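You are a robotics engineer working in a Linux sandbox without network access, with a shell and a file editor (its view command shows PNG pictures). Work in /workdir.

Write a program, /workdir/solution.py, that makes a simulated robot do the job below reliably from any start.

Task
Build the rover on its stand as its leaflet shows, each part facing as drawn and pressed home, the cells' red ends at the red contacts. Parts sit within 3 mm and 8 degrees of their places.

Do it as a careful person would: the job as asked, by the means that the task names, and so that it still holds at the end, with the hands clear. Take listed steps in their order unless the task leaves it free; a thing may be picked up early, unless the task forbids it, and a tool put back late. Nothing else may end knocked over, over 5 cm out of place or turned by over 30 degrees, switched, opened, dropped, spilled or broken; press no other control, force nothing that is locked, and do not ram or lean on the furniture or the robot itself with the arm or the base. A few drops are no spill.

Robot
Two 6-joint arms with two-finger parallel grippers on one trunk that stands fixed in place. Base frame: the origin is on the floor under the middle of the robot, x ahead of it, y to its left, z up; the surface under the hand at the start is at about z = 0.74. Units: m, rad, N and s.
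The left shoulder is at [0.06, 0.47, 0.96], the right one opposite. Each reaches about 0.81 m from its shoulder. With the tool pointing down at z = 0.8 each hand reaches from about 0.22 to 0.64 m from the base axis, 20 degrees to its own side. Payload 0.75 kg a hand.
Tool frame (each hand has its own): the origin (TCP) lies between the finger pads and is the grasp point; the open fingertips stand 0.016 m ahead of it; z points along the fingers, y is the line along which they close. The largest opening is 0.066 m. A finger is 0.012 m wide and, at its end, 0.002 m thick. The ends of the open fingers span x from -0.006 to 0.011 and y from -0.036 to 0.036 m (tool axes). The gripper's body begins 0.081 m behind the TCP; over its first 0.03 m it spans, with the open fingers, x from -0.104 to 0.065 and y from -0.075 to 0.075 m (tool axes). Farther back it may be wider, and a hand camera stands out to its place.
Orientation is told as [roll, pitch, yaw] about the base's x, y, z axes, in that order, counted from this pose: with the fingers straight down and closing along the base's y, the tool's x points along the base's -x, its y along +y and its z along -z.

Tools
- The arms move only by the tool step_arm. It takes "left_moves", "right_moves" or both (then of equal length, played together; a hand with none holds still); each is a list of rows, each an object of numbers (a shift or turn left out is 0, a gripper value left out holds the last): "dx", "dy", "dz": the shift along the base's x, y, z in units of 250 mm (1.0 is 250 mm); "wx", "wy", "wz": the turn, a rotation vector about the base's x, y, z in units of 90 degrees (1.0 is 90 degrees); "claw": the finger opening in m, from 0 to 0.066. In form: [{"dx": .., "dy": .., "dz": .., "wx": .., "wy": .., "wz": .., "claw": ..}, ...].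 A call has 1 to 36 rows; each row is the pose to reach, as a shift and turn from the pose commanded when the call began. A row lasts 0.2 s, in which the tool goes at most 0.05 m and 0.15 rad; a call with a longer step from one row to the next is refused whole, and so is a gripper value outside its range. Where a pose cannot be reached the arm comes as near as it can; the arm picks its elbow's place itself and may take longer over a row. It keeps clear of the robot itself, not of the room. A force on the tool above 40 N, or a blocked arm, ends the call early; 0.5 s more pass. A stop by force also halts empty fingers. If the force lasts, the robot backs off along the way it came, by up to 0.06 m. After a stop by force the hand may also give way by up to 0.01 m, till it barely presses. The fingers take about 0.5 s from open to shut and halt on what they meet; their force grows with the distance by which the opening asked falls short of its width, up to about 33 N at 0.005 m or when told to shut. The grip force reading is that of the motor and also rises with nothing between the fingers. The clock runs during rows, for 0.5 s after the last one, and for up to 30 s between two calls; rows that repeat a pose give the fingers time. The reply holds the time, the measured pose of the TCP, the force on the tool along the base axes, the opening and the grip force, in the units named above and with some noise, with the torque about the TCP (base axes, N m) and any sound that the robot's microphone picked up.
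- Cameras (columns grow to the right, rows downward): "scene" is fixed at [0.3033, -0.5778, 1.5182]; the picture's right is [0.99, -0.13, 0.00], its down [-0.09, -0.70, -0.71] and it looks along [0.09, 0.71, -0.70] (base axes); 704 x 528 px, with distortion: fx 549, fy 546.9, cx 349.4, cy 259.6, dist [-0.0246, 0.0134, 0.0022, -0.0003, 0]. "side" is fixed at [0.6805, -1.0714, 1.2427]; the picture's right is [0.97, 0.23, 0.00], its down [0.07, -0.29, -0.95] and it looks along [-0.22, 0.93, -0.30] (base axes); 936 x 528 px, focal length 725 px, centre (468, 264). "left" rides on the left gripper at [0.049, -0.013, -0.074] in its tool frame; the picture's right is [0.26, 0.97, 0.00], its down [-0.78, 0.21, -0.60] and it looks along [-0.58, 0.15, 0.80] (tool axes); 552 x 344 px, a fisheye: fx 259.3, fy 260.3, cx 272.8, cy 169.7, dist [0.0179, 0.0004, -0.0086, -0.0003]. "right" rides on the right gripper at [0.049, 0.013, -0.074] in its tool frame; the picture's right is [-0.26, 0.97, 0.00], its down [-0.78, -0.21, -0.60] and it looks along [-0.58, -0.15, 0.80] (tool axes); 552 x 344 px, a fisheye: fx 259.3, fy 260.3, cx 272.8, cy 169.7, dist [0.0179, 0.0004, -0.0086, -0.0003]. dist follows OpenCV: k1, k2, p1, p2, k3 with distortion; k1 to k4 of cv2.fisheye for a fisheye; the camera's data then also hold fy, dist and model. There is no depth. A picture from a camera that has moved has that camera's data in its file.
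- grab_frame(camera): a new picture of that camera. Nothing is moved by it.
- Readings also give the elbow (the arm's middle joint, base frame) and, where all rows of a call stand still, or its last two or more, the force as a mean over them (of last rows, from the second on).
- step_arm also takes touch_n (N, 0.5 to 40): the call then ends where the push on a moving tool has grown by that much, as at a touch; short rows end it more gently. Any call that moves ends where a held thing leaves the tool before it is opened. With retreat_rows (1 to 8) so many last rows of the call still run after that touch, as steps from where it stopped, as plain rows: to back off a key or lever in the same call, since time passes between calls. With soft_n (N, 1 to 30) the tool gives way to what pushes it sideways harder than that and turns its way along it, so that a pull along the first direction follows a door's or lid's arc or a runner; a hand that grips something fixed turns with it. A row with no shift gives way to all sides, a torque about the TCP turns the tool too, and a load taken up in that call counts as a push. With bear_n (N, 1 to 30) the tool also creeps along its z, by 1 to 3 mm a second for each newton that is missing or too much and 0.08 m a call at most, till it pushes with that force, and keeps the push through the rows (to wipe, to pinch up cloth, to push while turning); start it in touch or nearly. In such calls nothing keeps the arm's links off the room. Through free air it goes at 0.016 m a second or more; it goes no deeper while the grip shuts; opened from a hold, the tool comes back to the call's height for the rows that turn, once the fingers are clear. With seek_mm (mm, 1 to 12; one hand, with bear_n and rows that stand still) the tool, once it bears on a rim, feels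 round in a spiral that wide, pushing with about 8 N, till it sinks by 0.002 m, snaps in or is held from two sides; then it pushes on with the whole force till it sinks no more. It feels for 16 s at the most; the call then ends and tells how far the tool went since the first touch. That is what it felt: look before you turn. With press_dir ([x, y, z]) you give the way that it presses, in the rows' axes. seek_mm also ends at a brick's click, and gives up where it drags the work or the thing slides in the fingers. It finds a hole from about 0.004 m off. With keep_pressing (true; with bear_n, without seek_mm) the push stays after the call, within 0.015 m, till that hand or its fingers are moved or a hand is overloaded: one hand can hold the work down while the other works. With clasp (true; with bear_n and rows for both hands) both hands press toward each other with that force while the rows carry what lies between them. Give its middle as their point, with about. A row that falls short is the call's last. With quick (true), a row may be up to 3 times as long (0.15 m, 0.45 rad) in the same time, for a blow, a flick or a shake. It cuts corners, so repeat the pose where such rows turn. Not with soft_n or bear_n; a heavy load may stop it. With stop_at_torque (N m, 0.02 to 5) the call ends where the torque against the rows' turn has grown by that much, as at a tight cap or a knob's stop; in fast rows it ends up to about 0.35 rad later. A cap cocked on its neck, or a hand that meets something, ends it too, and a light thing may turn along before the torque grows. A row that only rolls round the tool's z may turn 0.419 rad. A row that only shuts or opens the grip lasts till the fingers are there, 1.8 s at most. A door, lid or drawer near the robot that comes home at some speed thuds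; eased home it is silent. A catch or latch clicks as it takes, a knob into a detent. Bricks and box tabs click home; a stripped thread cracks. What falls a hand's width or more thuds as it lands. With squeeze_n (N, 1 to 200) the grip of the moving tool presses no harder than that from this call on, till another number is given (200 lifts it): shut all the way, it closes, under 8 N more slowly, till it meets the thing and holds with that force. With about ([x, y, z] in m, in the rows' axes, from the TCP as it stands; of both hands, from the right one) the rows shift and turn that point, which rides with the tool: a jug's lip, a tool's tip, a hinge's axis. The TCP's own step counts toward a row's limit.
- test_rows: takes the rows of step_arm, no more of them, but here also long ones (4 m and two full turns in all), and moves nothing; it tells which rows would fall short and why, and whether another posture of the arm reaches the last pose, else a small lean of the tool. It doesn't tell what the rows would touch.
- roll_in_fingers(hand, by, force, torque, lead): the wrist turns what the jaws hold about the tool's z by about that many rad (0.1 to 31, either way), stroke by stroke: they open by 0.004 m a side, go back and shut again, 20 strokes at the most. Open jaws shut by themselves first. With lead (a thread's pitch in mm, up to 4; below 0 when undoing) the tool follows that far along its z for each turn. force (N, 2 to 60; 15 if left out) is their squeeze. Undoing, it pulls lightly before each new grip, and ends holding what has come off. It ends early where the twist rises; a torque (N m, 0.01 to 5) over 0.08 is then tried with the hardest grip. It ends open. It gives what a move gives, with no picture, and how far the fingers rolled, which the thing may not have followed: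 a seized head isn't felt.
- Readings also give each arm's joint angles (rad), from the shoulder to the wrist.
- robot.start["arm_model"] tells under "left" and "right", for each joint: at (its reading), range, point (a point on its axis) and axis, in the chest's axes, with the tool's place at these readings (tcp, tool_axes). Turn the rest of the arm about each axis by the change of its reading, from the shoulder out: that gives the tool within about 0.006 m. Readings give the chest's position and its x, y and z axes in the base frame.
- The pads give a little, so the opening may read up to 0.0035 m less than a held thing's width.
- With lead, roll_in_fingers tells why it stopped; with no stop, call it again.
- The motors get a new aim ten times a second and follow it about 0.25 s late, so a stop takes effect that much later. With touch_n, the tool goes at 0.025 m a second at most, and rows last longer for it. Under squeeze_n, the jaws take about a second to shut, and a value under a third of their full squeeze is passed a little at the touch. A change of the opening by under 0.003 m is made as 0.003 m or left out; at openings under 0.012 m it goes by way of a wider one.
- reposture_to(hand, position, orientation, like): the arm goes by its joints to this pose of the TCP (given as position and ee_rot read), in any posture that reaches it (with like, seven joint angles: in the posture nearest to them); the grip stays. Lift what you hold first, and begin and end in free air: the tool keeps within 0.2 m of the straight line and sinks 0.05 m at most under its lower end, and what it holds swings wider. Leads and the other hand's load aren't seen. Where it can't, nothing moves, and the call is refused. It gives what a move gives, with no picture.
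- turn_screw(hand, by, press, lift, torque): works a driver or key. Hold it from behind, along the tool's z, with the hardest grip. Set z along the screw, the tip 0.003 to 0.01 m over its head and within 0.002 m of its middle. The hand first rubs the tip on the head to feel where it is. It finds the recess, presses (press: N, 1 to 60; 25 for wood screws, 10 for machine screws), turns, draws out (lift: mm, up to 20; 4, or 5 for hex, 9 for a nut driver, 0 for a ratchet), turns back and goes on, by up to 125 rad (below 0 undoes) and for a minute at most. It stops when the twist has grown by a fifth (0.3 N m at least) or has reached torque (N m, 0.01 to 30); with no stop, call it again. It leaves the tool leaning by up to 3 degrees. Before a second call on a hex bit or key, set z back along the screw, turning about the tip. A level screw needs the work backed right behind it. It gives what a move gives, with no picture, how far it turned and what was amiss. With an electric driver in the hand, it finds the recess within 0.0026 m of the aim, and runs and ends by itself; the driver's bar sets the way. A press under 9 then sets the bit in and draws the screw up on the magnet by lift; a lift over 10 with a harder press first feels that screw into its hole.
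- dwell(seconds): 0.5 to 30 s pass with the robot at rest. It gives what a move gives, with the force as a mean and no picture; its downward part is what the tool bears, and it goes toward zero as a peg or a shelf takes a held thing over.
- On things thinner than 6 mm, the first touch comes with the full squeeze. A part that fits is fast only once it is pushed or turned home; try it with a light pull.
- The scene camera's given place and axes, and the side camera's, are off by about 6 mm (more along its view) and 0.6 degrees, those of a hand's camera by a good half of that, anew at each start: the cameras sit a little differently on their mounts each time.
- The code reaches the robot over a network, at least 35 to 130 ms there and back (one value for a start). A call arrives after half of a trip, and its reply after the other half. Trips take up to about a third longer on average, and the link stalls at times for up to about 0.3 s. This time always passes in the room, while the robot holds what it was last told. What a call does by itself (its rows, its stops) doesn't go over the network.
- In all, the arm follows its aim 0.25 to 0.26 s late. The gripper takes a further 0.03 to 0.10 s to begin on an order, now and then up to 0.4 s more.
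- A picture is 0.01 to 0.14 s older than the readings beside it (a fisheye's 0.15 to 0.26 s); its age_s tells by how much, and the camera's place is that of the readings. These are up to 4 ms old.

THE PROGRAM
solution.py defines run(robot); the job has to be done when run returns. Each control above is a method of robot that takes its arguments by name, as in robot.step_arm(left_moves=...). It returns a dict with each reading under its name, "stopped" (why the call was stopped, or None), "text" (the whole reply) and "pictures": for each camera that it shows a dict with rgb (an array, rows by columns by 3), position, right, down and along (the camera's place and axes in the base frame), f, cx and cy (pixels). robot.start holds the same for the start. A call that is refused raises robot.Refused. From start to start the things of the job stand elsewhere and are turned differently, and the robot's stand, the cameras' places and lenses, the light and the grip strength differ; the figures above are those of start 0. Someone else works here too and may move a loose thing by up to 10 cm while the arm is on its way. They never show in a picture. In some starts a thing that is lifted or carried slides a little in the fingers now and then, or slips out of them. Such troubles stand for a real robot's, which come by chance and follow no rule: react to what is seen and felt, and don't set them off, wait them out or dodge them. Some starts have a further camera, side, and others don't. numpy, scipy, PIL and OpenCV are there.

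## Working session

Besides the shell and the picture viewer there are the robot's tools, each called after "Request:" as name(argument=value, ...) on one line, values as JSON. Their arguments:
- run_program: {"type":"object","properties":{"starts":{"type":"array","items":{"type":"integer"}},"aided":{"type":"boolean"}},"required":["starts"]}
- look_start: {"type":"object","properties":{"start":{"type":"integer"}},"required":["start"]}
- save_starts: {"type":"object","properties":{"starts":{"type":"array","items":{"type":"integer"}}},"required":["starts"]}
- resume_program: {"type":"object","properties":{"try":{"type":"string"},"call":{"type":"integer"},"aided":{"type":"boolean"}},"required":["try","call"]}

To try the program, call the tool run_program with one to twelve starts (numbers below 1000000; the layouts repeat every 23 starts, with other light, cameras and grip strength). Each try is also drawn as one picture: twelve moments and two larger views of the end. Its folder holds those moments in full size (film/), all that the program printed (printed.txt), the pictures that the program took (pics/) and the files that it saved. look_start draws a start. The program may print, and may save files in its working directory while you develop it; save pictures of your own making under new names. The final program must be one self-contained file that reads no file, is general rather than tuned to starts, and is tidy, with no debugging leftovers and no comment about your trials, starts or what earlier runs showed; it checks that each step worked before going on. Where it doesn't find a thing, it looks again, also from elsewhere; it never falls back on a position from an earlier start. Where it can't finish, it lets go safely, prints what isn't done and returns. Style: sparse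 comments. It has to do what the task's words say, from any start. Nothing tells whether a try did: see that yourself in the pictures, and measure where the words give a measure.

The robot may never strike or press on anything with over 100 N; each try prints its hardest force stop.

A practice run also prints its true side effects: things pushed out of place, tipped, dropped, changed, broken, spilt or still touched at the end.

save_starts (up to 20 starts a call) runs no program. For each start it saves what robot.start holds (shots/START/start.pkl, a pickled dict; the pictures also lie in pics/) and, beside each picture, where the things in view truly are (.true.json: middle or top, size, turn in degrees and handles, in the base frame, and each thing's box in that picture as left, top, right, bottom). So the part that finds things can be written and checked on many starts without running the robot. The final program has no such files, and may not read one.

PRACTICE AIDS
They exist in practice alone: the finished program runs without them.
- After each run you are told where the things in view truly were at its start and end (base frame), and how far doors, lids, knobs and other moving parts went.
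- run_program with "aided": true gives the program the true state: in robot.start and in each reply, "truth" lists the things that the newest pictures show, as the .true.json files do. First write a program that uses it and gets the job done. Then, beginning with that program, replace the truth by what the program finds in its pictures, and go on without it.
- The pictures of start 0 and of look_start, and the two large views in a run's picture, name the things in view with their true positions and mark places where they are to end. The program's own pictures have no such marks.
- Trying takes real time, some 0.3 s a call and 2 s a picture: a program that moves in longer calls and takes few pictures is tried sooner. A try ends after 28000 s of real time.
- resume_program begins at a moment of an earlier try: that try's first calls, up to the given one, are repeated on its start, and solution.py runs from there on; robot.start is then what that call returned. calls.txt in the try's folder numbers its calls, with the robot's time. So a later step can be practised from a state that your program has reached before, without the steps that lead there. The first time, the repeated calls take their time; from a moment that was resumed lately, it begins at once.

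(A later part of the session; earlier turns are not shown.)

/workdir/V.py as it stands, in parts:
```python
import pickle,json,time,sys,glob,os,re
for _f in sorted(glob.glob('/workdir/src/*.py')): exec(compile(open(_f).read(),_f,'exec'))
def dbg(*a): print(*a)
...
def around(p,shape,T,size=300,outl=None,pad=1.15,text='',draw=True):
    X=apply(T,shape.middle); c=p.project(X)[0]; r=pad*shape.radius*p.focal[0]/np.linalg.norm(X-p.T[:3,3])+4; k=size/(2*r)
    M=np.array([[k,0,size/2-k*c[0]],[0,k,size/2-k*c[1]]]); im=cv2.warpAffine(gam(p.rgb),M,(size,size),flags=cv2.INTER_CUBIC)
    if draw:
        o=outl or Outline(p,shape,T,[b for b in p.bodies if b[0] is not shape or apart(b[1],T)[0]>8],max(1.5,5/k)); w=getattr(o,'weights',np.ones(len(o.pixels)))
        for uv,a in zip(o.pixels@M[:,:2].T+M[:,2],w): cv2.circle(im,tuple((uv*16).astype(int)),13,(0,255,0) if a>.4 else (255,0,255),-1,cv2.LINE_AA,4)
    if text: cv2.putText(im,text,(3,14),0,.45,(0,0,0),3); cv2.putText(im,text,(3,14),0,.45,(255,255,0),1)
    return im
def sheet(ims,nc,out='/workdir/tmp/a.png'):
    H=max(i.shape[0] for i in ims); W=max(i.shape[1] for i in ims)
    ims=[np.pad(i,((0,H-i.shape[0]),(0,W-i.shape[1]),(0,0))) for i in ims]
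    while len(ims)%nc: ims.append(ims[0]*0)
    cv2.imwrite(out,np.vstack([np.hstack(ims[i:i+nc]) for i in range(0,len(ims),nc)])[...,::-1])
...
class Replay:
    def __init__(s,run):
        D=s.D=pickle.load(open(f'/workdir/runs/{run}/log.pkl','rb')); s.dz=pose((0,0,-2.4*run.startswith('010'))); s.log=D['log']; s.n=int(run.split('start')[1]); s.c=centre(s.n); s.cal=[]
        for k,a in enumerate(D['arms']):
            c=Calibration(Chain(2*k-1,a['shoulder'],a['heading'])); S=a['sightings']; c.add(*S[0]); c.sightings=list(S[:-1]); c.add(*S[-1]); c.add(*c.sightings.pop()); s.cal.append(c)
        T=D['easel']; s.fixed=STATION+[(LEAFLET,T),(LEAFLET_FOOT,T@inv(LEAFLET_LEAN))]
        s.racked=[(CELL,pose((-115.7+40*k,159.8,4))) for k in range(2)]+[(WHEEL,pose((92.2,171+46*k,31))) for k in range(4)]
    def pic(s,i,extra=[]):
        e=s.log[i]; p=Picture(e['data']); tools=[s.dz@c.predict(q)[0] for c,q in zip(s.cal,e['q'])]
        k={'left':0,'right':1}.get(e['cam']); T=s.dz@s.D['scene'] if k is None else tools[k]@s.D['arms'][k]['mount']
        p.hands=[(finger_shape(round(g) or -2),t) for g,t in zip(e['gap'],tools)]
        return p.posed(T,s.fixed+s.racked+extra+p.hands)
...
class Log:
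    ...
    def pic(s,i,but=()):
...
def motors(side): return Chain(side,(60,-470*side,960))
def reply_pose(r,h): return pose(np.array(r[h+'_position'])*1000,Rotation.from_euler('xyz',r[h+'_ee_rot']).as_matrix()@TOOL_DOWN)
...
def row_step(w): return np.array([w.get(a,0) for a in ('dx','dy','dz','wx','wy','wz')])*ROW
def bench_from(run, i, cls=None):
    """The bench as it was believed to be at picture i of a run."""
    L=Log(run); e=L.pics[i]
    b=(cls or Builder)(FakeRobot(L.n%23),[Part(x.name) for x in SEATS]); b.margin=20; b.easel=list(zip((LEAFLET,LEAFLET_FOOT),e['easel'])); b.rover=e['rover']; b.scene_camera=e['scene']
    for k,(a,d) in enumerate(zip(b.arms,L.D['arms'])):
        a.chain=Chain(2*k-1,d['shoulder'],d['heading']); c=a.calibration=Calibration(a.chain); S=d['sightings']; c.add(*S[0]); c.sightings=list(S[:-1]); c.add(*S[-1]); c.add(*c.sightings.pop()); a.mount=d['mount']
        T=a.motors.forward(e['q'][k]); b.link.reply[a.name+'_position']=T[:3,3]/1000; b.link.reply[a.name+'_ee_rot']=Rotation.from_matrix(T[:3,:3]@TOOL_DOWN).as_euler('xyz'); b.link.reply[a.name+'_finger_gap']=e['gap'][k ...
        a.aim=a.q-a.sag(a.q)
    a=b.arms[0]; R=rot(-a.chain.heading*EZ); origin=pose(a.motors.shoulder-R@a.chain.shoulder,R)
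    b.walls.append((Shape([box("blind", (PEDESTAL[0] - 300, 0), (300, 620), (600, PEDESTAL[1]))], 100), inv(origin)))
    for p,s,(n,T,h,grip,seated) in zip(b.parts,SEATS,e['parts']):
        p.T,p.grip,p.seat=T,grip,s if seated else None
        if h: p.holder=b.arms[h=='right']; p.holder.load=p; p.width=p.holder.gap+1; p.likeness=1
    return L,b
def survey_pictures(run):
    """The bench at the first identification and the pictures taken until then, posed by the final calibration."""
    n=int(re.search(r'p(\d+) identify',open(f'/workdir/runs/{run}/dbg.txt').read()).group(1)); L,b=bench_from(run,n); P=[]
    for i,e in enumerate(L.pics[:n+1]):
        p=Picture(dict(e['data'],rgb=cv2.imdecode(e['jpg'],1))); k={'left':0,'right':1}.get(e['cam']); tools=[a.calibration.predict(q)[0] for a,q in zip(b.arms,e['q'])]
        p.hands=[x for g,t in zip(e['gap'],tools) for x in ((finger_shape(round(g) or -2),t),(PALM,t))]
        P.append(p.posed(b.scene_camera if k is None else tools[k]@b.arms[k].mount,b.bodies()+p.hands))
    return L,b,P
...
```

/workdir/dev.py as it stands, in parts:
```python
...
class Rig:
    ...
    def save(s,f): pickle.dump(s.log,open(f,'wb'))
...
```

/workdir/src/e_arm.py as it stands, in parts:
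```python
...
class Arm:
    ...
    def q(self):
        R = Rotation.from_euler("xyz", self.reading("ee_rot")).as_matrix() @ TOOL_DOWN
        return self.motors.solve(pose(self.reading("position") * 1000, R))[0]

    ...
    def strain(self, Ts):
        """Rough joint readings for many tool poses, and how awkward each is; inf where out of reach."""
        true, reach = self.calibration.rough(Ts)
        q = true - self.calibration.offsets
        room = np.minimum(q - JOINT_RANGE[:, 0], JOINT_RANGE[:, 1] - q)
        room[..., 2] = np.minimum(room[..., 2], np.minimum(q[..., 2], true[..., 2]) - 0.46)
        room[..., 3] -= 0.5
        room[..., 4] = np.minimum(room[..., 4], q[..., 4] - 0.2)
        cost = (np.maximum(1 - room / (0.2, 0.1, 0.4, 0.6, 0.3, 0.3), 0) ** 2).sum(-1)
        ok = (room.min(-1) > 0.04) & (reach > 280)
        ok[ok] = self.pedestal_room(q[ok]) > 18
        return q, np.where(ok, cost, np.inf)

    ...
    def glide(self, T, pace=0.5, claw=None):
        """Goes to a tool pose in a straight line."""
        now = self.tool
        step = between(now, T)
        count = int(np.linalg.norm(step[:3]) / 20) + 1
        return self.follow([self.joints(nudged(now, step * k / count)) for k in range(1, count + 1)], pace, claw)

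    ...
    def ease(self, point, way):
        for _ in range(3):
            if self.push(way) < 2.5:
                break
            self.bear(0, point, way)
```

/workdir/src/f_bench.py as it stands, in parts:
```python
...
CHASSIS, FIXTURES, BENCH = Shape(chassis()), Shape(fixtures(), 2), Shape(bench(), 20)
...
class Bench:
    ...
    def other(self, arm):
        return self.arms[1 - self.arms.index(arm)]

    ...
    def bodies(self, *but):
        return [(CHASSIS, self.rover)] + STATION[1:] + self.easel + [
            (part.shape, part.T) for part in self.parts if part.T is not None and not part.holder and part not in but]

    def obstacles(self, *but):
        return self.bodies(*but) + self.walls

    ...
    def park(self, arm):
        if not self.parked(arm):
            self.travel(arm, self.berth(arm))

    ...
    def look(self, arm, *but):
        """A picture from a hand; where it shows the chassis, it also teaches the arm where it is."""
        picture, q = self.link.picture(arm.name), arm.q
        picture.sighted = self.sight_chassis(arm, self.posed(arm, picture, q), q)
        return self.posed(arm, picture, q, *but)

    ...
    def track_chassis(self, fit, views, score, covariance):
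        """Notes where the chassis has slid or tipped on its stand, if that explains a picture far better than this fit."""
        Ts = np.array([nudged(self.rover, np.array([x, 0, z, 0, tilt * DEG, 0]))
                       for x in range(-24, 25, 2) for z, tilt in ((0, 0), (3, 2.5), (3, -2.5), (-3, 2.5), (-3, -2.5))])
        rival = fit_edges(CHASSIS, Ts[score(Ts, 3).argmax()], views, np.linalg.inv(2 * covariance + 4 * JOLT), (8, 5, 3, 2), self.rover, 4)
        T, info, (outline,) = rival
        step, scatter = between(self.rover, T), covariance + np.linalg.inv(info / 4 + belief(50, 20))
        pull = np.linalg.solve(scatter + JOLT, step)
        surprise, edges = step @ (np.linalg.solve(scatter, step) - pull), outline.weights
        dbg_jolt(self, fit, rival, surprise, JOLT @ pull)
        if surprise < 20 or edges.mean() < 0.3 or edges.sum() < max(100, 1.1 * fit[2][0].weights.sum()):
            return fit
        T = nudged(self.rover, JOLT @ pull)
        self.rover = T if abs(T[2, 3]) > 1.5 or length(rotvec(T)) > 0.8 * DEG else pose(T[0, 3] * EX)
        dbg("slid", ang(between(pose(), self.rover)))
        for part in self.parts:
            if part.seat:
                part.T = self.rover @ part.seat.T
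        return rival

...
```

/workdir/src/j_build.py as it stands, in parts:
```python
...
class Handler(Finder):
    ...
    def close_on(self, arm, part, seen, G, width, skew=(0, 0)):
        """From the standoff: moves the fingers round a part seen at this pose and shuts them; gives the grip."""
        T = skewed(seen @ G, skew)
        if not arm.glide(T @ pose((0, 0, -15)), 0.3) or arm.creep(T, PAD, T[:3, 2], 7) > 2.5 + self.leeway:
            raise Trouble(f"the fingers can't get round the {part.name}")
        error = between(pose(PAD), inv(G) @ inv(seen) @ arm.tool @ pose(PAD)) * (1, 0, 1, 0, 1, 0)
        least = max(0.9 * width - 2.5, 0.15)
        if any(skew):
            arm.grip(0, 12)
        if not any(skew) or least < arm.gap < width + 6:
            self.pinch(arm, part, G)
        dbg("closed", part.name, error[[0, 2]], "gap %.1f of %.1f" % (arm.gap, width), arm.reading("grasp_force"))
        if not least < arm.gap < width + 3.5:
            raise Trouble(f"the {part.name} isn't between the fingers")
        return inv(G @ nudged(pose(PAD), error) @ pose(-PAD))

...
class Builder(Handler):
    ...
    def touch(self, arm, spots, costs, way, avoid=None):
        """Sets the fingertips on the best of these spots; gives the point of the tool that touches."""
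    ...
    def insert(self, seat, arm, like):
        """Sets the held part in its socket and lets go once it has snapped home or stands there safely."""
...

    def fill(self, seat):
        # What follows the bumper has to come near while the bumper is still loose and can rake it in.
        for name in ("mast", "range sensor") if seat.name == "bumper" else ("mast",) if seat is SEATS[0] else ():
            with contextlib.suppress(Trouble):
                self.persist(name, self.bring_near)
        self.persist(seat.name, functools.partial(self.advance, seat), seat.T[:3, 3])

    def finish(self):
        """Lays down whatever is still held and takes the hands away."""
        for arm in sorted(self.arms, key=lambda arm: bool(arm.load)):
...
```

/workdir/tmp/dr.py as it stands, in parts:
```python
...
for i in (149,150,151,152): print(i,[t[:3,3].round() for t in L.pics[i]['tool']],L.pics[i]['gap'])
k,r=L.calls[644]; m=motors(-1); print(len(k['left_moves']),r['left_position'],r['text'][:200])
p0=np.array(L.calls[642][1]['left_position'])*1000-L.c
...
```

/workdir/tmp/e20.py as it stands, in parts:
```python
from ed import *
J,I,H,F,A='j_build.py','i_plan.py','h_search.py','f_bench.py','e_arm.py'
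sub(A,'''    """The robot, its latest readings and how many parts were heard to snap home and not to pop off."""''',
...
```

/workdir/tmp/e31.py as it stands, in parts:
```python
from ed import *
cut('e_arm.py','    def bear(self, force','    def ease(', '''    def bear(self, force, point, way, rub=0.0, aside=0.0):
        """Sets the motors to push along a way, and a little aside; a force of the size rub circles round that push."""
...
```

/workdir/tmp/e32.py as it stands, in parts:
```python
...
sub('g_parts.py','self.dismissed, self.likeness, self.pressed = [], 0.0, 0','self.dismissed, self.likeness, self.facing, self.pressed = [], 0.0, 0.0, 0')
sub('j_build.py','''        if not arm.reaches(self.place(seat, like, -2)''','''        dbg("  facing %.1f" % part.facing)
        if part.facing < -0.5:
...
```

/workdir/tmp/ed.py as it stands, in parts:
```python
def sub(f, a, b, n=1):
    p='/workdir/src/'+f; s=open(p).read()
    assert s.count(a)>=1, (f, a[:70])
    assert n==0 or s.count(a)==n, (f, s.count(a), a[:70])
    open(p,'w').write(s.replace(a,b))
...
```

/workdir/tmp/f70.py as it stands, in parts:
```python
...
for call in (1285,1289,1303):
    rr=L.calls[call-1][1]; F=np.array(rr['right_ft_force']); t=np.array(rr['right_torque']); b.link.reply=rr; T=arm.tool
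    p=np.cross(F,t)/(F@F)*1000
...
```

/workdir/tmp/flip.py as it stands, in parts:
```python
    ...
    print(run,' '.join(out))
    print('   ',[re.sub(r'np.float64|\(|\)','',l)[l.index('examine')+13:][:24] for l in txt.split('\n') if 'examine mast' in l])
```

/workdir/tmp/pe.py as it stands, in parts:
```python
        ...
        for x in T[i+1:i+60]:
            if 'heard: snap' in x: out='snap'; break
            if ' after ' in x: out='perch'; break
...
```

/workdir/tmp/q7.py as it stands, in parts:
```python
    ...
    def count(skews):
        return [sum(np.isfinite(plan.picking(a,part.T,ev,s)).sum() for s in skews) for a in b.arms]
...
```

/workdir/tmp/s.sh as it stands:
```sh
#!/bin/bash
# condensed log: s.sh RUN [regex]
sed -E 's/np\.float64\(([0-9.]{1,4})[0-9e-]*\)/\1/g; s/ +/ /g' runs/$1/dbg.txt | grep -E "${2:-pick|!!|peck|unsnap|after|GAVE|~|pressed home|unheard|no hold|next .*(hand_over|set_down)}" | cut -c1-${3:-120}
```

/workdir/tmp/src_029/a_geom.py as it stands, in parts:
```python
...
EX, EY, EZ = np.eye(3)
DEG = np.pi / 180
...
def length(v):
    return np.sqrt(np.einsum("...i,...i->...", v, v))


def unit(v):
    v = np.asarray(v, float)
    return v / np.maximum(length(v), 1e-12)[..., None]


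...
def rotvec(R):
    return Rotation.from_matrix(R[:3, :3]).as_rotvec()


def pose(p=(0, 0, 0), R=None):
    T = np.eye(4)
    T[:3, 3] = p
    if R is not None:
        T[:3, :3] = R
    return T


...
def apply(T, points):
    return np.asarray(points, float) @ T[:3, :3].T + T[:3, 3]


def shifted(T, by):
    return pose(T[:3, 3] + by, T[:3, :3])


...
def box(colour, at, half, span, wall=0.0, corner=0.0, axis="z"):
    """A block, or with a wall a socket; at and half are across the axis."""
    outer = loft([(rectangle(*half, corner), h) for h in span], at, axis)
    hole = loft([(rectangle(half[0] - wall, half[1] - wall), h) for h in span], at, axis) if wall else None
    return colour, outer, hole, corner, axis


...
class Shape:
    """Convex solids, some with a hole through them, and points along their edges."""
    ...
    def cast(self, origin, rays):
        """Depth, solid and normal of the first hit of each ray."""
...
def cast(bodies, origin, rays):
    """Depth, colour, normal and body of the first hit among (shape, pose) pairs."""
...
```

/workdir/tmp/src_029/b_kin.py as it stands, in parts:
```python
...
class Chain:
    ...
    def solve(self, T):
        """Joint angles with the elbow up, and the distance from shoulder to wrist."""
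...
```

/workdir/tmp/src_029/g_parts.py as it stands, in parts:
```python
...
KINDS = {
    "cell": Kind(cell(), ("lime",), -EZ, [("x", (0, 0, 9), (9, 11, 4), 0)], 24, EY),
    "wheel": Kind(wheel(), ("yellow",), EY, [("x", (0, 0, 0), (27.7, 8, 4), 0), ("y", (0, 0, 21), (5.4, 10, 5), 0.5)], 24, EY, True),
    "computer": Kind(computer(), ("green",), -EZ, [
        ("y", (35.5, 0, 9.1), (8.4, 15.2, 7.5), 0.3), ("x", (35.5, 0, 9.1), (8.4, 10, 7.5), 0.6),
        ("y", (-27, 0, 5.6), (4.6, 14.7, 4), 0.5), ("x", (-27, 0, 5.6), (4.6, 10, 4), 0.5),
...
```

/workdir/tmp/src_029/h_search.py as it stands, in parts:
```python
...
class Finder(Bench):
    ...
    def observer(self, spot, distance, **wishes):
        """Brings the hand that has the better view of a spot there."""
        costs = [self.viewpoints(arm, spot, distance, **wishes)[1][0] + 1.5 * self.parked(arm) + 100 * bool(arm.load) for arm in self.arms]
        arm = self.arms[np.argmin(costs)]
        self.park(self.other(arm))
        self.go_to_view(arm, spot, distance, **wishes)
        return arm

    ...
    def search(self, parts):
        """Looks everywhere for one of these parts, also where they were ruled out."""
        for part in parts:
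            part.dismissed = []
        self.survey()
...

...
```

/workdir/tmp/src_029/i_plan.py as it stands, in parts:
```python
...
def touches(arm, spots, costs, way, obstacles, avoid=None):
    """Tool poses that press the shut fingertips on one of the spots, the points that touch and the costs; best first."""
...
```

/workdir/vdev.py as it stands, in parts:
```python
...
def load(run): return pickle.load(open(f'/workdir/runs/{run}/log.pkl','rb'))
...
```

```bash
cd /workdir; cat > tmp/c1.py <<'E'
import sys; sys.path.insert(0,'/workdir')
from V import *
L=Log(sys.argv[1]); h=sys.argv[2]
for c in range(int(sys.argv[3]),int(sys.argv[4])):
    k,r=L.calls[c]
    if r is None: print(c+1,'pic',k); continue
    rows=k.get(h+'_moves')
    if not rows: continue
    T=reply_pose(r,h); print(c+1,'%.0f'%r['t'],len(rows),'cmd',row_step(rows[-1])[:3].round(1),'claw',rows[-1].get('claw'),'pos',T[:3,3].round(1),'z',T[:3,2].round(2),'gap %.1f'%(r[h+'_finger_gap']*1000),'F',np.round(r[h+'_ft_force'],1),'q3 %.2f'%motors(-1 if h=='left' else 1).solve(T)[0][2])
E
python tmp/c1.py 029_start148 left 103 121; tmp/s.sh 029_start148 'pick|closed|next' | sed -n 4,7p
```

```text
104 pic left
105 187 2 cmd [ 1.7 -0.6 -3.8] claw None pos [447.5 -35.3 847.5] z [ 0.26 -0.05 -0.96] gap 16.8 F [-0.2  0.1  1. ] q3 0.37
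106 188 2 cmd [ 0.9 -0.5  8.9] claw None pos [447.1 -35.  842.8] z [ 0.26 -0.05 -0.97] gap 16.8 F [-1.6 -0.1 -1.5] q3 0.39
107 189 2 cmd [-0.1  1.  -2.5] claw None pos [445.9 -33.  835.4] z [ 0.25 -0.04 -0.97] gap 16.8 F [ 0.1 -0.3 -2. ] q3 0.44
108 190 2 cmd [ 0.6 -0.5 -1.9] claw None pos [447.3 -34.4 840.4] z [ 0.26 -0.05 -0.97] gap 16.8 F [-1.   2.  -1.8] q3 0.42
109 191 2 cmd [ 0.   0.7 -0.3] claw None pos [447.8 -34.3 840. ] z [ 0.25 -0.05 -0.97] gap 16.8 F [ 2.1 -3.8 -1.2] q3 0.41
110 192 2 cmd [-0.4  0.7 -0.4] claw None pos [446.8 -32.8 833.1] z [ 0.25 -0.05 -0.97] gap 16.8 F [ 3.3 -5.5 -0.6] q3 0.44
111 192 2 cmd [ 0.1 -0.3 -2. ] claw None pos [446.9 -33.1 833.3] z [ 0.25 -0.05 -0.97] gap 16.8 F [ 3.2 -4.9 -1. ] q3 0.44
112 194 2 cmd [ 0.1 -0.2 -2. ] claw None pos [446.9 -32.7 830.5] z [ 0.25 -0.05 -0.97] gap 16.8 F [ 2.9 -4.6 -0.5] q3 0.46
113 194 2 cmd [ 0.1 -0.3 -2. ] claw None pos [447.2 -32.7 830.2] z [ 0.25 -0.05 -0.97] gap 16.8 F [ 3.3 -5.3  1.7] q3 0.47
114 196 2 cmd [ -3.9   2.3 -26. ] claw None pos [447.7 -33.4 828.8] z [ 0.25 -0.05 -0.97] gap 16.8 F [-2.1  1.4  6.6] q3 0.48
115 196 2 cmd [ 2.1 -3.2  8.5] claw None pos [448.4 -34.  828.4] z [ 0.25 -0.05 -0.97] gap 16.8 F [-4.7  8.3  2. ] q3 0.41
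116 197 2 cmd [-0.2 -0.2  0.5] claw None pos [448.4 -33.7 823.5] z [ 0.26 -0.05 -0.96] gap 16.8 F [ 1.8 -2.6  5.6] q3 0.49
117 199 4 cmd [ 1.8 -3.2 10.7] claw None pos [450.  -33.7 829.8] z [ 0.26 -0.05 -0.96] gap 16.8 F [-3.9  6.6 -4.1] q3 0.46
118 200 3 cmd [0. 0. 0.] claw 0.032799999999999996 pos [450.5 -37.1 832.4] z [ 0.27 -0.07 -0.96] gap 33.0 F [ 2.1 -2.4  0.6] q3 0.45
119 202 6 cmd [-7.8  1.  45. ] claw None pos [443.8 -33.9 866.5] z [ 0.27 -0.06 -0.96] gap 33.0 F [ 2.9 -6.2  0.3] q3 0.47
120 pic left
121 pic left
 156 c82 p29 pick cell left cost 2.8 (0, 0) 18.0 [1. 0. 0.] [-3.6 -0. 9. ] sunk 0.5 
 171 c93 p30 closed cell [-0.3 0.2] gap 16.8 of 18.0 32.9
 173 c95 p31 next cell left [('finish', 0.5)]
 214 c127 p41 pick fuse right cost 24.4 (24, 0) 20.0 [-1. 0. 0.] [ 3.6 -0. 10. ] sunk -1.4 
```

```bash
cd /workdir; cat > tmp/c2.py <<'E'
import sys; sys.path.insert(0,'/workdir')
from V import *
out=[]
for run in sys.argv[1:]:
    calls=pickle.load(open(f'runs/{run}/log.pkl','rb'))['calls']; n=0
    for c,(k,r) in enumerate(calls):
        if r is None or 'snap' not in ''.join(l for l in r['text'].splitlines() if l.startswith('heard')): continue
        n+=1
        h='left' if 'left_moves' in k else 'right'; P=[]; F=[]
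        if r[h+'_finger_gap']<0.0008: continue
        for k2,r2 in calls[c:c+8]:
            if r2 is None or h+'_moves' not in k2: break
            P.append(reply_pose(r2,h)[:3,3]); F.append(r2[h+'_ft_force'])
            if 'claw' in k2[h+'_moves'][0]: break
        P=np.array(P)-P[0]; F=np.array(F)
        if n<=12 and len(P)>1: out.append((n,len(P),F[0,2],F[-2,2],P[-2,2],length(P[-2,:2]),P[-1,2],length(P[-1,:2]),motors(-1 if h=='left' else 1).solve(reply_pose(r,h))[0][2]))
out=np.array(out); np.save('tmp/ease.npy',out)
print('n len F0 Fend dz dxy dz_open dxy_open q3'); print(np.percentile(out,[1,10,50,90,99],axis=0))
print(out[np.argsort(-(out[:,4]-0.15*out[:,2]))[:25]])
E
python tmp/c2.py $(ls runs | grep -E '^02[789]')
```

```text
n len F0 Fend dz dxy dz_open dxy_open q3
[[ 1.    2.    0.27 -4.67 -0.53  0.   -2.23  0.    0.51]
 [ 2.    3.    9.2  -2.59 -0.1   0.1  -0.7   0.22  0.73]
 [ 6.5   3.   17.6   0.7   0.2   0.32  0.2   0.92  1.04]
 [11.    4.   23.47  5.69  0.5   0.81  1.2   3.99  1.53]
 [12.    5.   27.52 22.28  3.43  1.21  5.75  8.03  1.89]]
[[ 2.    3.    5.6  -4.1   6.3   1.6   8.9   4.    0.49]
 [ 6.    4.   22.5  -4.5   4.4   1.3   5.6   2.36  0.68]
 [ 9.    5.   16.   -1.6   3.4   1.17  4.6   3.98  0.56]
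 [ 6.    4.   14.7  -5.3   3.    0.1   3.8   1.25  0.73]
 [12.    3.    0.3   0.2   0.5   0.54  1.2   6.35  1.26]
 [ 6.    5.   22.3  -5.9   3.5   0.67  4.2   3.77  0.65]
 [11.    3.    0.2   0.7  -0.1   1.12  0.6   0.76  1.33]
 [ 5.    4.   13.7  -3.3   1.9   0.41  6.1   2.59  0.75]
 [ 3.    5.    4.5  -2.9   0.5   1.02  1.1   1.91  1.03]
 [12.    4.   -0.8   1.2  -0.3   1.04 -0.1   5.52  1.33]
 [12.    4.   -1.5  -0.6  -0.6   0.72 -1.1  10.59  1.21]
 [ 1.    3.    6.1  -4.1   0.5   0.92  1.7   5.66  0.69]
 [ 1.    4.   14.   -3.8   1.6   0.58  5.2   5.14  0.84]
 [ 8.    5.   17.6  -4.5   1.9   0.99  3.4   4.91  1.  ]
 [ 2.    5.    6.3  -2.9   0.1   0.14  0.6   0.28  1.07]
 [ 2.    4.    7.    0.8   0.1   0.14  0.4   3.42  0.85]
 [ 1.    4.    8.6  -4.5   0.3   1.02  0.3   0.63  1.02]
 [ 3.    4.   10.   -2.8   0.5   0.3   0.4   1.63  1.1 ]
 [ 1.    4.    7.6   0.7   0.1   0.2   1.2   2.75  0.88]
 [ 2.    4.    7.2   0.4   0.    0.45 -0.9   4.6   0.59]
 [ 2.    5.    9.2  -3.8   0.3   1.12  0.5   1.22  1.33]
 [ 2.    3.    7.9  -1.1   0.1   0.4  -1.5   3.38  1.2 ]
 [ 1.    3.    5.9   0.9  -0.2   0.6  -0.8   0.54  1.03]
 [ 1.    3.    8.1   2.9   0.1   0.1  -0.4   2.41  0.84]
 [ 2.    4.    8.9  -2.1   0.2   0.2   0.4   2.44  0.52]]
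```

```bash
cd /workdir; cat > tmp/c3.py <<'E'
import sys; sys.path.insert(0,'/workdir')
from V import *
out=[]
for run in sys.argv[1:]:
    try: calls=pickle.load(open(f'runs/{run}/log.pkl','rb'))['calls']
    except FileNotFoundError: continue
    lines=open(f'runs/{run}/dbg.txt').read().splitlines(); h=None
    for j,l in enumerate(lines):
        m=re.search(r' next .* (left|right) \[',l)
        if m: h=m[1]
        m=re.search(r'c(\d+) p\d+ peck (.*) 0$',l)
        if not m: continue
        r=[r for k,r in calls[:int(m[1])] if r][-1]; q=motors(-1 if h=='left' else 1).solve(reply_pose(r,h))[0]
        res=next((('snap' if 'heard: snap' in x else 'perch' if ' after ' in x else 'again') for x in lines[j+1:] if re.search('heard: snap| after | peck |!!',x)),'?')
        if not (run=='029_start148' and m[2]=='wheel'): out.append((m[2],q[2],q[4],res,run,int(m[1])))
for lo,hi in ((0,.5),(.5,.6),(.6,.7),(.7,.85),(.85,1.1),(1.1,3)):
    s=[o[3] for o in out if lo<=o[1]<hi]; print(lo,hi,len(s),{k:s.count(k) for k in ('snap','perch','again')})
for n in KINDS:
    s=[o[3] for o in out if o[0]==n]; print(n,len(s),{k:s.count(k) for k in ('snap','perch','again')}, 'q3<.65:',sum(o[1]<.65 for o in out if o[0]==n))
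print([(o[0],round(o[1],2),o[4],o[5]) for o in out if o[3]=='again'])
E
python tmp/c3.py $(ls runs | grep -E '^02[25-9]') | sed 's/np.float64//g'
```

```text
0 0.5 5 {'snap': 4, 'perch': 0, 'again': 1}
0.5 0.6 11 {'snap': 9, 'perch': 0, 'again': 2}
0.6 0.7 33 {'snap': 32, 'perch': 0, 'again': 1}
0.7 0.85 112 {'snap': 109, 'perch': 3, 'again': 0}
0.85 1.1 222 {'snap': 219, 'perch': 1, 'again': 2}
1.1 3 374 {'snap': 357, 'perch': 5, 'again': 12}
cell 97 {'snap': 96, 'perch': 0, 'again': 1} q3<.65: 7
wheel 186 {'snap': 184, 'perch': 0, 'again': 2} q3<.65: 1
computer 47 {'snap': 43, 'perch': 4, 'again': 0} q3<.65: 6
bumper 47 {'snap': 43, 'perch': 1, 'again': 3} q3<.65: 1
motor board 46 {'snap': 46, 'perch': 0, 'again': 0} q3<.65: 2
range sensor 46 {'snap': 46, 'perch': 0, 'again': 0} q3<.65: 4
fuse 55 {'snap': 46, 'perch': 0, 'again': 9} q3<.65: 5
heat sink 47 {'snap': 46, 'perch': 0, 'again': 1} q3<.65: 1
lamp 96 {'snap': 91, 'perch': 4, 'again': 1} q3<.65: 0
scanner 45 {'snap': 45, 'perch': 0, 'again': 0} q3<.65: 5
mast 45 {'snap': 44, 'perch': 0, 'again': 1} q3<.65: 0
[('fuse', (1.18), '022_start60', 258), ('cell', (0.57), '022_start65', 241), ('wheel', (1.19), '022_start65', 1047), ('bumper', (1.74), '022_start66', 593), ('wheel', (1.71), '025_start70', 1294), ('fuse', (0.65), '025_start71', 242), ('mast', (1.56), '025_start71', 1051), ('fuse', (1.38), '025_start81', 221), ('fuse', (1.4), '025_start81', 303), ('fuse', (0.87), '025_start82', 271), ('fuse', (0.55), '027_start112', 204), ('fuse', (0.4), '027_start112', 300), ('bumper', (1.57), '027_start112', 1038), ('bumper', (1.89), '027_start112', 1166), ('lamp', (1.28), '027_start93', 431), ('fuse', (1.01), '028_start118', 567), ('fuse', (1.1), '028_start118', 635), ('heat sink', (1.52), '028_start135', 447)]
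```

```bash
cd /workdir/tmp; python - <<'E'
from ed import *
sub('e_arm.py','cost = (np.maximum(1 - room / (0.2, 0.1, 0.4, 0.6, 0.3, 0.3), 0) ** 2).sum(-1)','cost = np.maximum(1 - room / (0.2, 0.1, 0.4, 0.6, 0.3, 0.3), 0) ** 2 @ (1, 1, 2, 1, 1, 1)')
E
cd ..; export S=18 OMP_NUM_THREADS=1; timeout 570 python tmp/sg.py 330 019_start25 025_start78 027_start93 029_start140 029_start143 > tmp/o1.txt 2>&1 &  timeout 570 python tmp/sg.py 330 019_start32 026_start104 029_start146 029_start152 029_start157 > tmp/o2.txt 2>&1; wait; cat tmp/o1.txt tmp/o2.txt
```

```text
  p184 right n 79 132 w 0.38 surprise 374 [ 3.  -0.1  3.8  0.4 -5.2 -0.2]
slid [ 3.04 -0.07  3.8   0.4  -5.21 -0.15]
  p189 right n 97 200 w 0.47 surprise 52 [-9.3  0.1 -0.5 -0.1  1.5  0. ]
slid [-6.24  0.    3.28  0.28 -3.7  -0.11]
  p268 right n 133 104 w 0.37 surprise 41 [-7.6 -0.   0.3  0.   0.1 -0. ]
  p290 left n 108 123 w 0.29 surprise 26 [-4.6 -0.   0.7  0.   0.3  0.2]
  p291 right n 269 352 w 0.49 surprise 41 [-2.9 -0.  -0.  -0.  -0.2 -0.1]
slid [-9.16 -0.02  3.25  0.24 -3.86 -0.18]
  p299 right n 364 367 w 0.50 surprise 22 [-2. -0.  0. -0. -0. -0.]
  p303 right n 175 273 w 0.57 surprise 21 [-2.6  0.2 -0.4 -0.   0.2  0.1]
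slid [-11.8    0.18   2.87   0.2   -3.66  -0.07]
019_start25 213 [0.88 0.41 0.49 0.11 0.13 0.12] 131 s
  p88 right n 151 87 w 0.24 surprise 53 [-12.   -0.1   0.2   0.2  -0.3   0. ]
  p143 left n 156 182 w 0.39 surprise 31 [-0.5 -0.4  2.6  0.5 -2.  -0.3]
slid [-0.46 -0.39  2.59  0.51 -2.04 -0.31]
  p156 right n 164 181 w 0.39 surprise 37 [ 1.9 -0.  -0.2 -0.1  1.8 -0.1]
slid [ 1.45 -0.39  2.37  0.39 -0.19 -0.37]
025_start78 139 [0.97 0.75 1.02 0.14 0.16 0.16] 97 s
  p55 left n 174 92 w 0.21 surprise 54 [-5.8  0.   0.9 -0.3 -0.  -0. ]
  p67 left n 106 87 w 0.53 surprise 63 [-2.   0.   4.2 -0.2  3.9 -0.1]
  p276 left n 222 135 w 0.22 surprise 179 [ 7.1  0.1  2.1 -0.1  0.6 -0.5]
  p287 right n 86 83 w 0.25 surprise 183 [-15.1  -0.1   3.7  -0.1  -0.1   0.2]
027_start93 144 [0.54 0.48 0.37 0.1  0.1  0.09] 102 s
  p91 left n 238 105 w 0.24 surprise 213 [-5.4 -0.6  2.3 -0.6 -1.3  0.7]
  p120 left n 181 93 w 0.25 surprise 784 [-15.7  -0.3   4.2   0.6  -0.9  -0.2]
029_start140 174 [0.43 0.4  0.46 0.11 0.09 0.12] 102 s
  p49 left n 270 113 w 0.30 surprise 826 [-7.   0.   2.3  0.5 -4.4  0.2]
  p53 left n 172 90 w 0.25 surprise 983 [15.7  0.1 -2.4  0.5  1.4 -0.2]
  p190 left n 277 164 w 0.32 surprise 33 [ 5.4 -0.  -0.8  0.1 -0.3  0.3]
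  p193 left n 225 127 w 0.23 surprise 423 [12.8  0.2  0.9 -0.2  0.  -0.1]
029_start143 136 [0.53 0.4  0.39 0.1  0.09 0.12] 75 s
  p207 left n 38 89 w 0.44 surprise 53 [ 0.1 -0.   2.8 -0.   3.1 -0. ]
  p211 right n 127 196 w 0.51 surprise 47 [-0.  -0.1  2.6  0.1  2.8 -0.2]
slid [-0.04 -0.07  2.62  0.15  2.84 -0.16]
  p252 right n 181 94 w 0.29 surprise 1025 [-20.2   0.2  -0.9  -0.1  -3.6  -0.1]
  p257 right n 163 126 w 0.43 surprise 79 [ 6.  -0.  -0.1  0.  -0.3  0.2]
  p264 right n 113 147 w 0.56 surprise 92 [-1.   0.2 -3.  -0.1 -2.4 -0.1]
slid [-1.07 -0.   -0.    0.    0.    0.  ]
  p290 right n 122 94 w 0.18 surprise 2377 [-18.4  -0.1   2.6   0.1  -5.2   0.2]
019_start32 176 [0.63 0.45 0.71 0.13 0.13 0.14] 113 s
  p201 left n 165 82 w 0.24 surprise 58 [-6.4 -0.1 -1.3 -0.2  0.   0.2]
  p211 left n 215 113 w 0.26 surprise 51 [ 5.2  0.1 -0.7 -0.   0.8  0.4]
  p233 left n 225 145 w 0.31 surprise 234 [ 9.6  0.1  0.6 -0.2 -0.7  0.5]
026_start104 145 [0.67 0.49 0.62 0.13 0.11 0.1 ] 91 s
  p174 right n 148 112 w 0.40 surprise 93 [ 6.9  0.3 -1.6 -0.4  1.3  0.8]
029_start146 132 [0.66 0.48 0.45 0.1  0.1  0.11] 84 s
  p60 right n 239 114 w 0.35 surprise 76 [-1.5  0.2 -2.5  0.1 -2.1 -0.7]
  p106 right n 132 118 w 0.45 surprise 27 [-0.2  0.   1.  -0.2  1.4 -0.3]
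  p109 right n 198 121 w 0.27 surprise 787 [-20.7  -0.1  -1.6   0.   -3.5  -0.3]
  p189 right n 124 88 w 0.36 surprise 107 [-11.6  -0.1   0.1   0.1   0.1   0. ]
  p214 left n 136 99 w 0.22 surprise 138 [-3.8  0.1 -0.1 -0.  -2.3 -0.3]
  p223 left n 223 122 w 0.24 surprise 381 [11.4  0.  -0.   0.   0.2 -0.4]
  p224 left n 224 125 w 0.25 surprise 438 [10.6 -0.2 -0.7  0.2  0.7 -0.6]
  p231 right n 143 134 w 0.29 surprise 390 [-19.4  -0.    5.2   0.1   0.7  -0.2]
029_start152 141 [0.53 0.44 0.31 0.1  0.1  0.11] 89 s
  p213 left n 237 81 w 0.21 surprise 1129 [24.2  0.1 -1.7 -0.1  1.8  0. ]
  p259 left n 280 148 w 0.30 surprise 527 [15.2  0.3  1.  -0.2  0.5 -0.3]
  p260 left n 259 169 w 0.30 surprise 70 [ 3.3  0.5  3.  -0.4  1.4 -0.7]
  p261 left n 259 174 w 0.30 surprise 100 [ 3.4  0.7  3.7 -0.7  1.4 -0.7]
029_start157 152 [0.37 0.47 0.37 0.1  0.09 0.1 ] 93 s
```

```bash
cd /workdir; cat > tmp/v1.py <<'E'
import sys; sys.path.insert(0,'/workdir')
from V import *
ims=[]
for run,lo,hi in (('029_start148',37,200),('019_start25',186,320)):
    L=Log(run); c=[]
    for i in range(lo,min(hi,len(L.pics))):
        e=L.pics[i]; k={'left':0,'right':1}.get(e['cam'])
        if k is None: continue
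        T=e['tool'][k]@e['mount'][k]; d=np.array([0,0,50.])-T[:3,3]
        if length(d)<330 and unit(d)@T[:3,2]>.8: c.append((-d[2]/length(d),i))
    for el,i in sorted(c)[:3]:
        p=L.pic(i); im=around(p,Shape([box('white',(0,0),(75,14),(30,60))]),pose(),520,draw=False,pad=1.2,text='%s p%d'%(run,i)); ims.append(im)
sheet(ims,3)
E
OMP_NUM_THREADS=1 python tmp/v1.py
```

```text
(no output)
```

View /workdir/tmp/a.png

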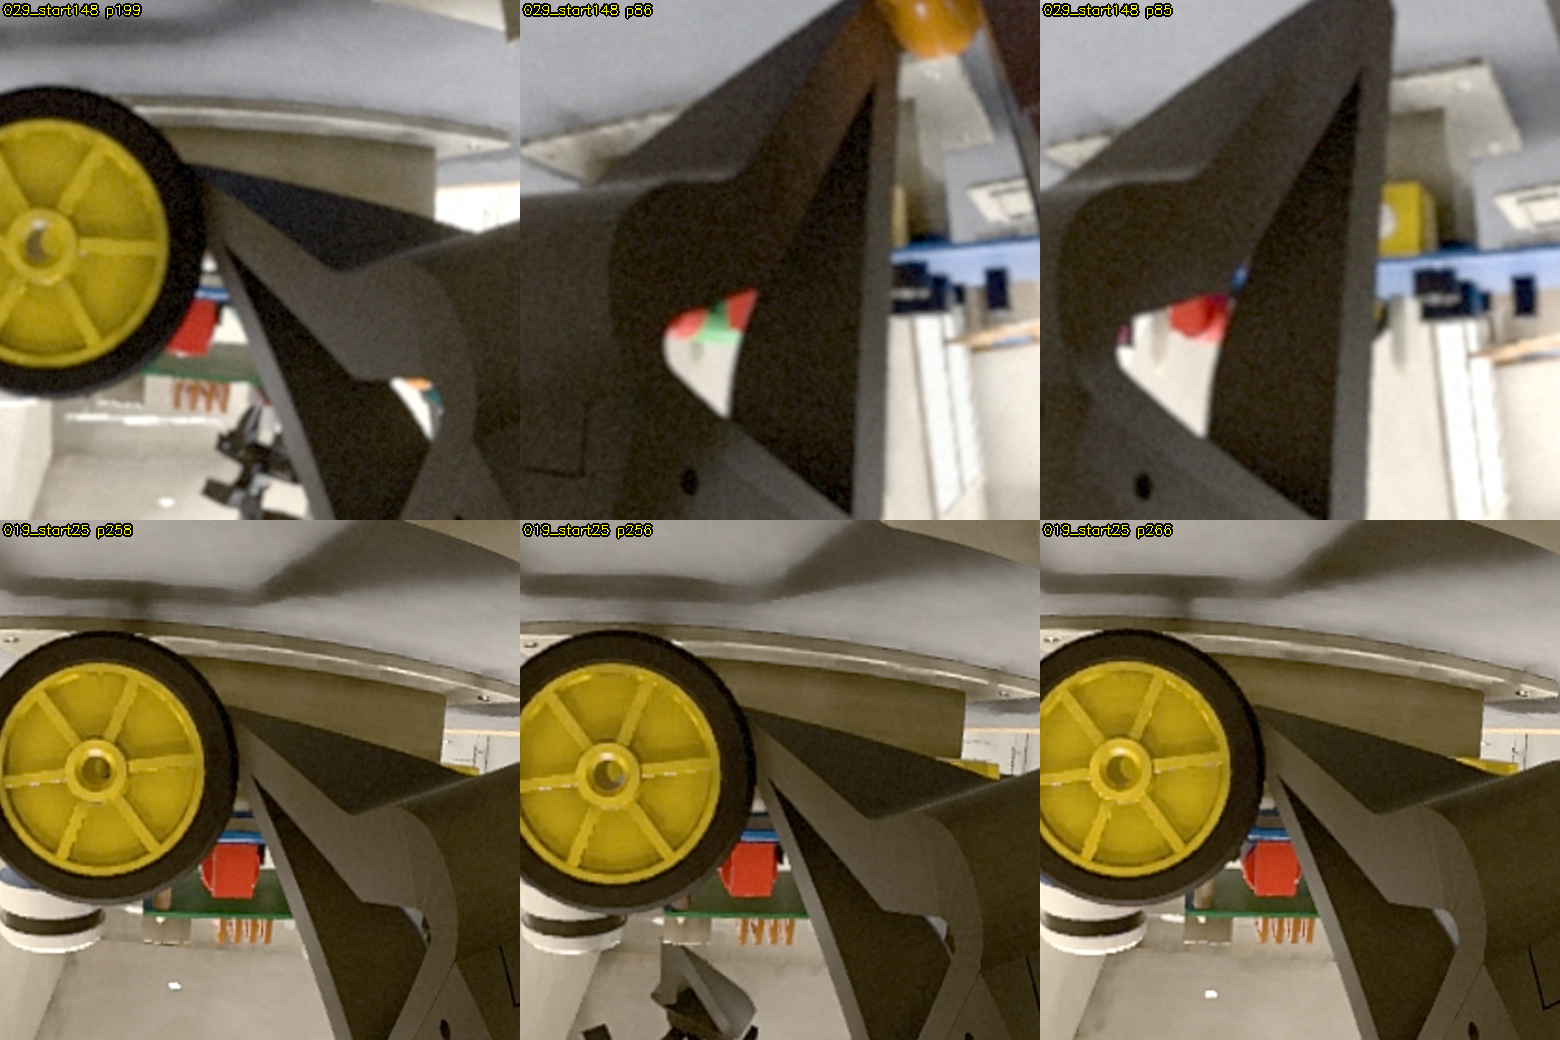

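```bash
cd /workdir/tmp; python - <<'E'
from ed import *
sub('f_bench.py','self.rover = T if abs(T[2, 3]) > 1.5 or length(rotvec(T)) > 0.8 * DEG else pose(T[0, 3] * EX)','self.rover = T if length(rotvec(T)) > DEG else pose(T[0, 3] * EX)')
sub('j_build.py','''    def fill(self, seat):
''','''    def level(self):
        """Nudges a chassis that has caught tilted on its stand toward its raised end, until it drops back."""
        for _ in range(6):
            tilt = rotvec(self.rover)[1]
            if abs(tilt) < DEG or any(arm.load for arm in self.arms):
                return
            way = -np.sign(tilt) * EX
            spots = apply(self.rover, np.outer((59, 68, 88), EZ)) - 130 * way
            gaps = np.array([cast(self.bodies(), spot, way[None])[0][0] for spot in spots])
            spots, costs = spots + np.outer(gaps.clip(0, 50), way), np.where(gaps < 50, (0, 0.5, 2), np.inf)
            with contextlib.suppress(Trouble):
                arm = min(self.arms, key=lambda arm: touches(arm, spots, costs, way, self.obstacles())[2].min(initial=99))
                self.park(self.other(arm))
                self.touch(arm, spots, costs, way)
                arm.glide(shifted(arm.tool, -25 * way), 0.2)
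            for elevation in (45, 65):
                with contextlib.suppress(Trouble):
                    self.look(self.observer(CHASSIS.middle, 220, elevation=elevation))

    def fill(self, seat):
''')
sub('j_build.py','''seat.T[:3, 3])

    def finish''','''seat.T[:3, 3])
        self.level()

    def finish''')
E
cd ..; cat mkresume.py; cat body.py; sed -n 115,124p runs/029_start148/calls.txt | cut -c1-100; tmp/s.sh 019_start25 'after|slid|!!' | awk '$1>1100' | head -20
```

```text
# mkresume.py RUN CALL body.py : solution.py that rebuilds the bench as it was after that call and runs experiment(b)
import sys,base64; sys.path.insert(0,'/workdir')
from V import *
import build
run,c,body=sys.argv[1],int(sys.argv[2]),sys.argv[3]; L=Log(run)
n=sum(1 for k,r in L.calls[:c] if r is None)-1; steps=[r for k,r in L.calls[:c] if r is not None]
e={k:v for k,v in L.pics[n].items() if k not in('jpg','truth','data')}; s0=start(L.n%23)
S=dict(e=e,arms=L.D['arms'],aims=L.D['aims'][len(steps)],first={k:s0[k] for k in ('arm_model','chest position','chest axes')},last=steps[-1])
tail='''
import base64
STATE = pickle.loads(base64.b64decode(%r))
def _run(robot):
    robot.start = {**STATE["first"], **STATE["last"], **robot.start}; e = STATE["e"]
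    b = Builder(robot, [Part(x.name) for x in SEATS]); b.margin = 20; b.easel = list(zip((LEAFLET, LEAFLET_FOOT), e["easel"])); b.rover = e["rover"]; b.scene_camera = e["scene"]
    for k, (a, d) in enumerate(zip(b.arms, STATE["arms"])):
        a.chain = Chain(2 * k - 1, d["shoulder"], d["heading"]); c = a.calibration = Calibration(a.chain); S = d["sightings"]; c.add(*S[0]); c.sightings = list(S[:-1]); c.add(*S[-1]); c.add(*c.sightings.pop()); a.mount = d["mount"]; a.aim = STATE["aims"][k]
    a = b.arms[0]; R = rot(-a.chain.heading * EZ); origin = pose(a.motors.shoulder - R @ a.chain.shoulder, R)
    b.walls.append((Shape([box("blind", (PEDESTAL[0] - 300, 0), (300, 620), (600, PEDESTAL[1]))], 100), inv(origin)))
    for p, s, (n, T, h, grip, seated) in zip(b.parts, SEATS, e["parts"]):
        p.T, p.grip, p.seat = T, grip, s if seated else None
        if h: p.holder = b.arms[h == "right"]; p.holder.load = p; p.width = p.holder.gap + 1; p.likeness = 1
    experiment(b)
''' % base64.b64encode(pickle.dumps(S))
s=build.source()+'\n\n'+open('t_dev.py').read().replace('r["t"] > 3600','r["t"] > 6000')+tail+open(body).read()
open('solution.py','w').write(s); compile(s,'solution.py','exec'); print(len(s))
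def run(robot):
    g=Rig(robot)
    g.go('left',[0.33,0.30,1.0],ori(-40)); g.go('right',[0.33,-0.30,1.0],ori(40))
    for h,s in (('right',1),('left',-1)):
        p=np.array([0.50,-0.42*s,0.86]); g.go(h,p,ori(10*s,-10))
        for c in (.066,.05,.035,.02,.01,0,.066):
            g.move(h,claw=c,hold=3); g.pic(h,f'gap {c}')
        g.go(h,[0.33,-0.30*s,1.0],ori(40*s))
    # look at the right gripper from the left one
    P=np.array([0.33,-0.05,0.93]); Rr=ori(90,-20)
    g.go('right',P,Rr,claw=.03)
    Rl=ori(-90,-75); X=P+Rr@[0,0,-.04]
    v=Rl@np.array([-.4,0.1,.9]); pl=X-v*.19-Rl@CAMP['left']
    print(pl,ik('left',pl,Rl))
    g.go('left',pl,Rl,claw=.066)
    for a in (0,45,90,135,-45,-90,-135):
        g.go('right',P,Rr@Rz(np.radians(a)),hold=3); g.pic('left',f'grip {a}')
    g.go('right',P,Rr); g.go('left',[0.33,0.30,1.0],ori(-40))
    # hysteresis of each joint
    h='right'; p=np.array([0.42,-0.07,0.92]); R=ori(45,-25); g.go(h,p,R,hold=3); q0=ik(h,p,R)
    steps=np.cumsum([.002]*12+[-.002]*24+[.002]*12)
    for grp in ([0,2,5],[1,3,4]):
        for a in steps:
            q=q0.copy(); q[grp]+=a*np.array([1,1,1,2,2,2])[grp]; g.goq(h,q,q,hold=1); g.log[-1]['tag']='hys'
    for k in range(4): g.note('dwell',robot.dwell(seconds=2))
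    g.save('log.pkl')
115 196.4 s step_arm
116 197.4 s step_arm
117 198.8 s step_arm
118 200.1 s step_arm
119 201.9 s step_arm
120 202.0 s grab_frame
121 202.5 s grab_frame
122 202.7 s grab_frame
123 207.2 s step_arm
124 209.8 s step_arm
1182 c763 p182 slid -1.2
1182 c765 p184 after range sensor True 1 0.92 [ 0.5 -0.2 0.2] 5.1 w [5.9] rss 595
1187 c767 p184 ~ stopped in row 3 (right hand): the force on the tool passed its limit at 56 N (the readings are from af
1188 c768 p184 ~ stopped in row 4 (right hand): the force on the tool passed its limit at 55 N (the readings are from af
1347 c862 p204 !! the mast doesn't go in
1439 c917 p218 !! the mast doesn't go in
1533 c977 p230 slid -7.0
1576 c1007 p238 slid -0.7
1600 c1028 p244 slid -1.0
1600 c1030 p246 after mast True 2 0.40 [-1. 3.6 -1.5] 3.2 w [2.5 4.7] rss 595
1798 c1143 p266 !! the wheel doesn't go in
1946 c1222 p280 !! the wheel doesn't go in
2124 c1324 p299 !! the wheel doesn't go in
2253 c1391 p313 !! the wheel doesn't go in
2458 c1509 p332 !! the wheel doesn't go in
2592 c1583 p346 !! the wheel doesn't go in
```

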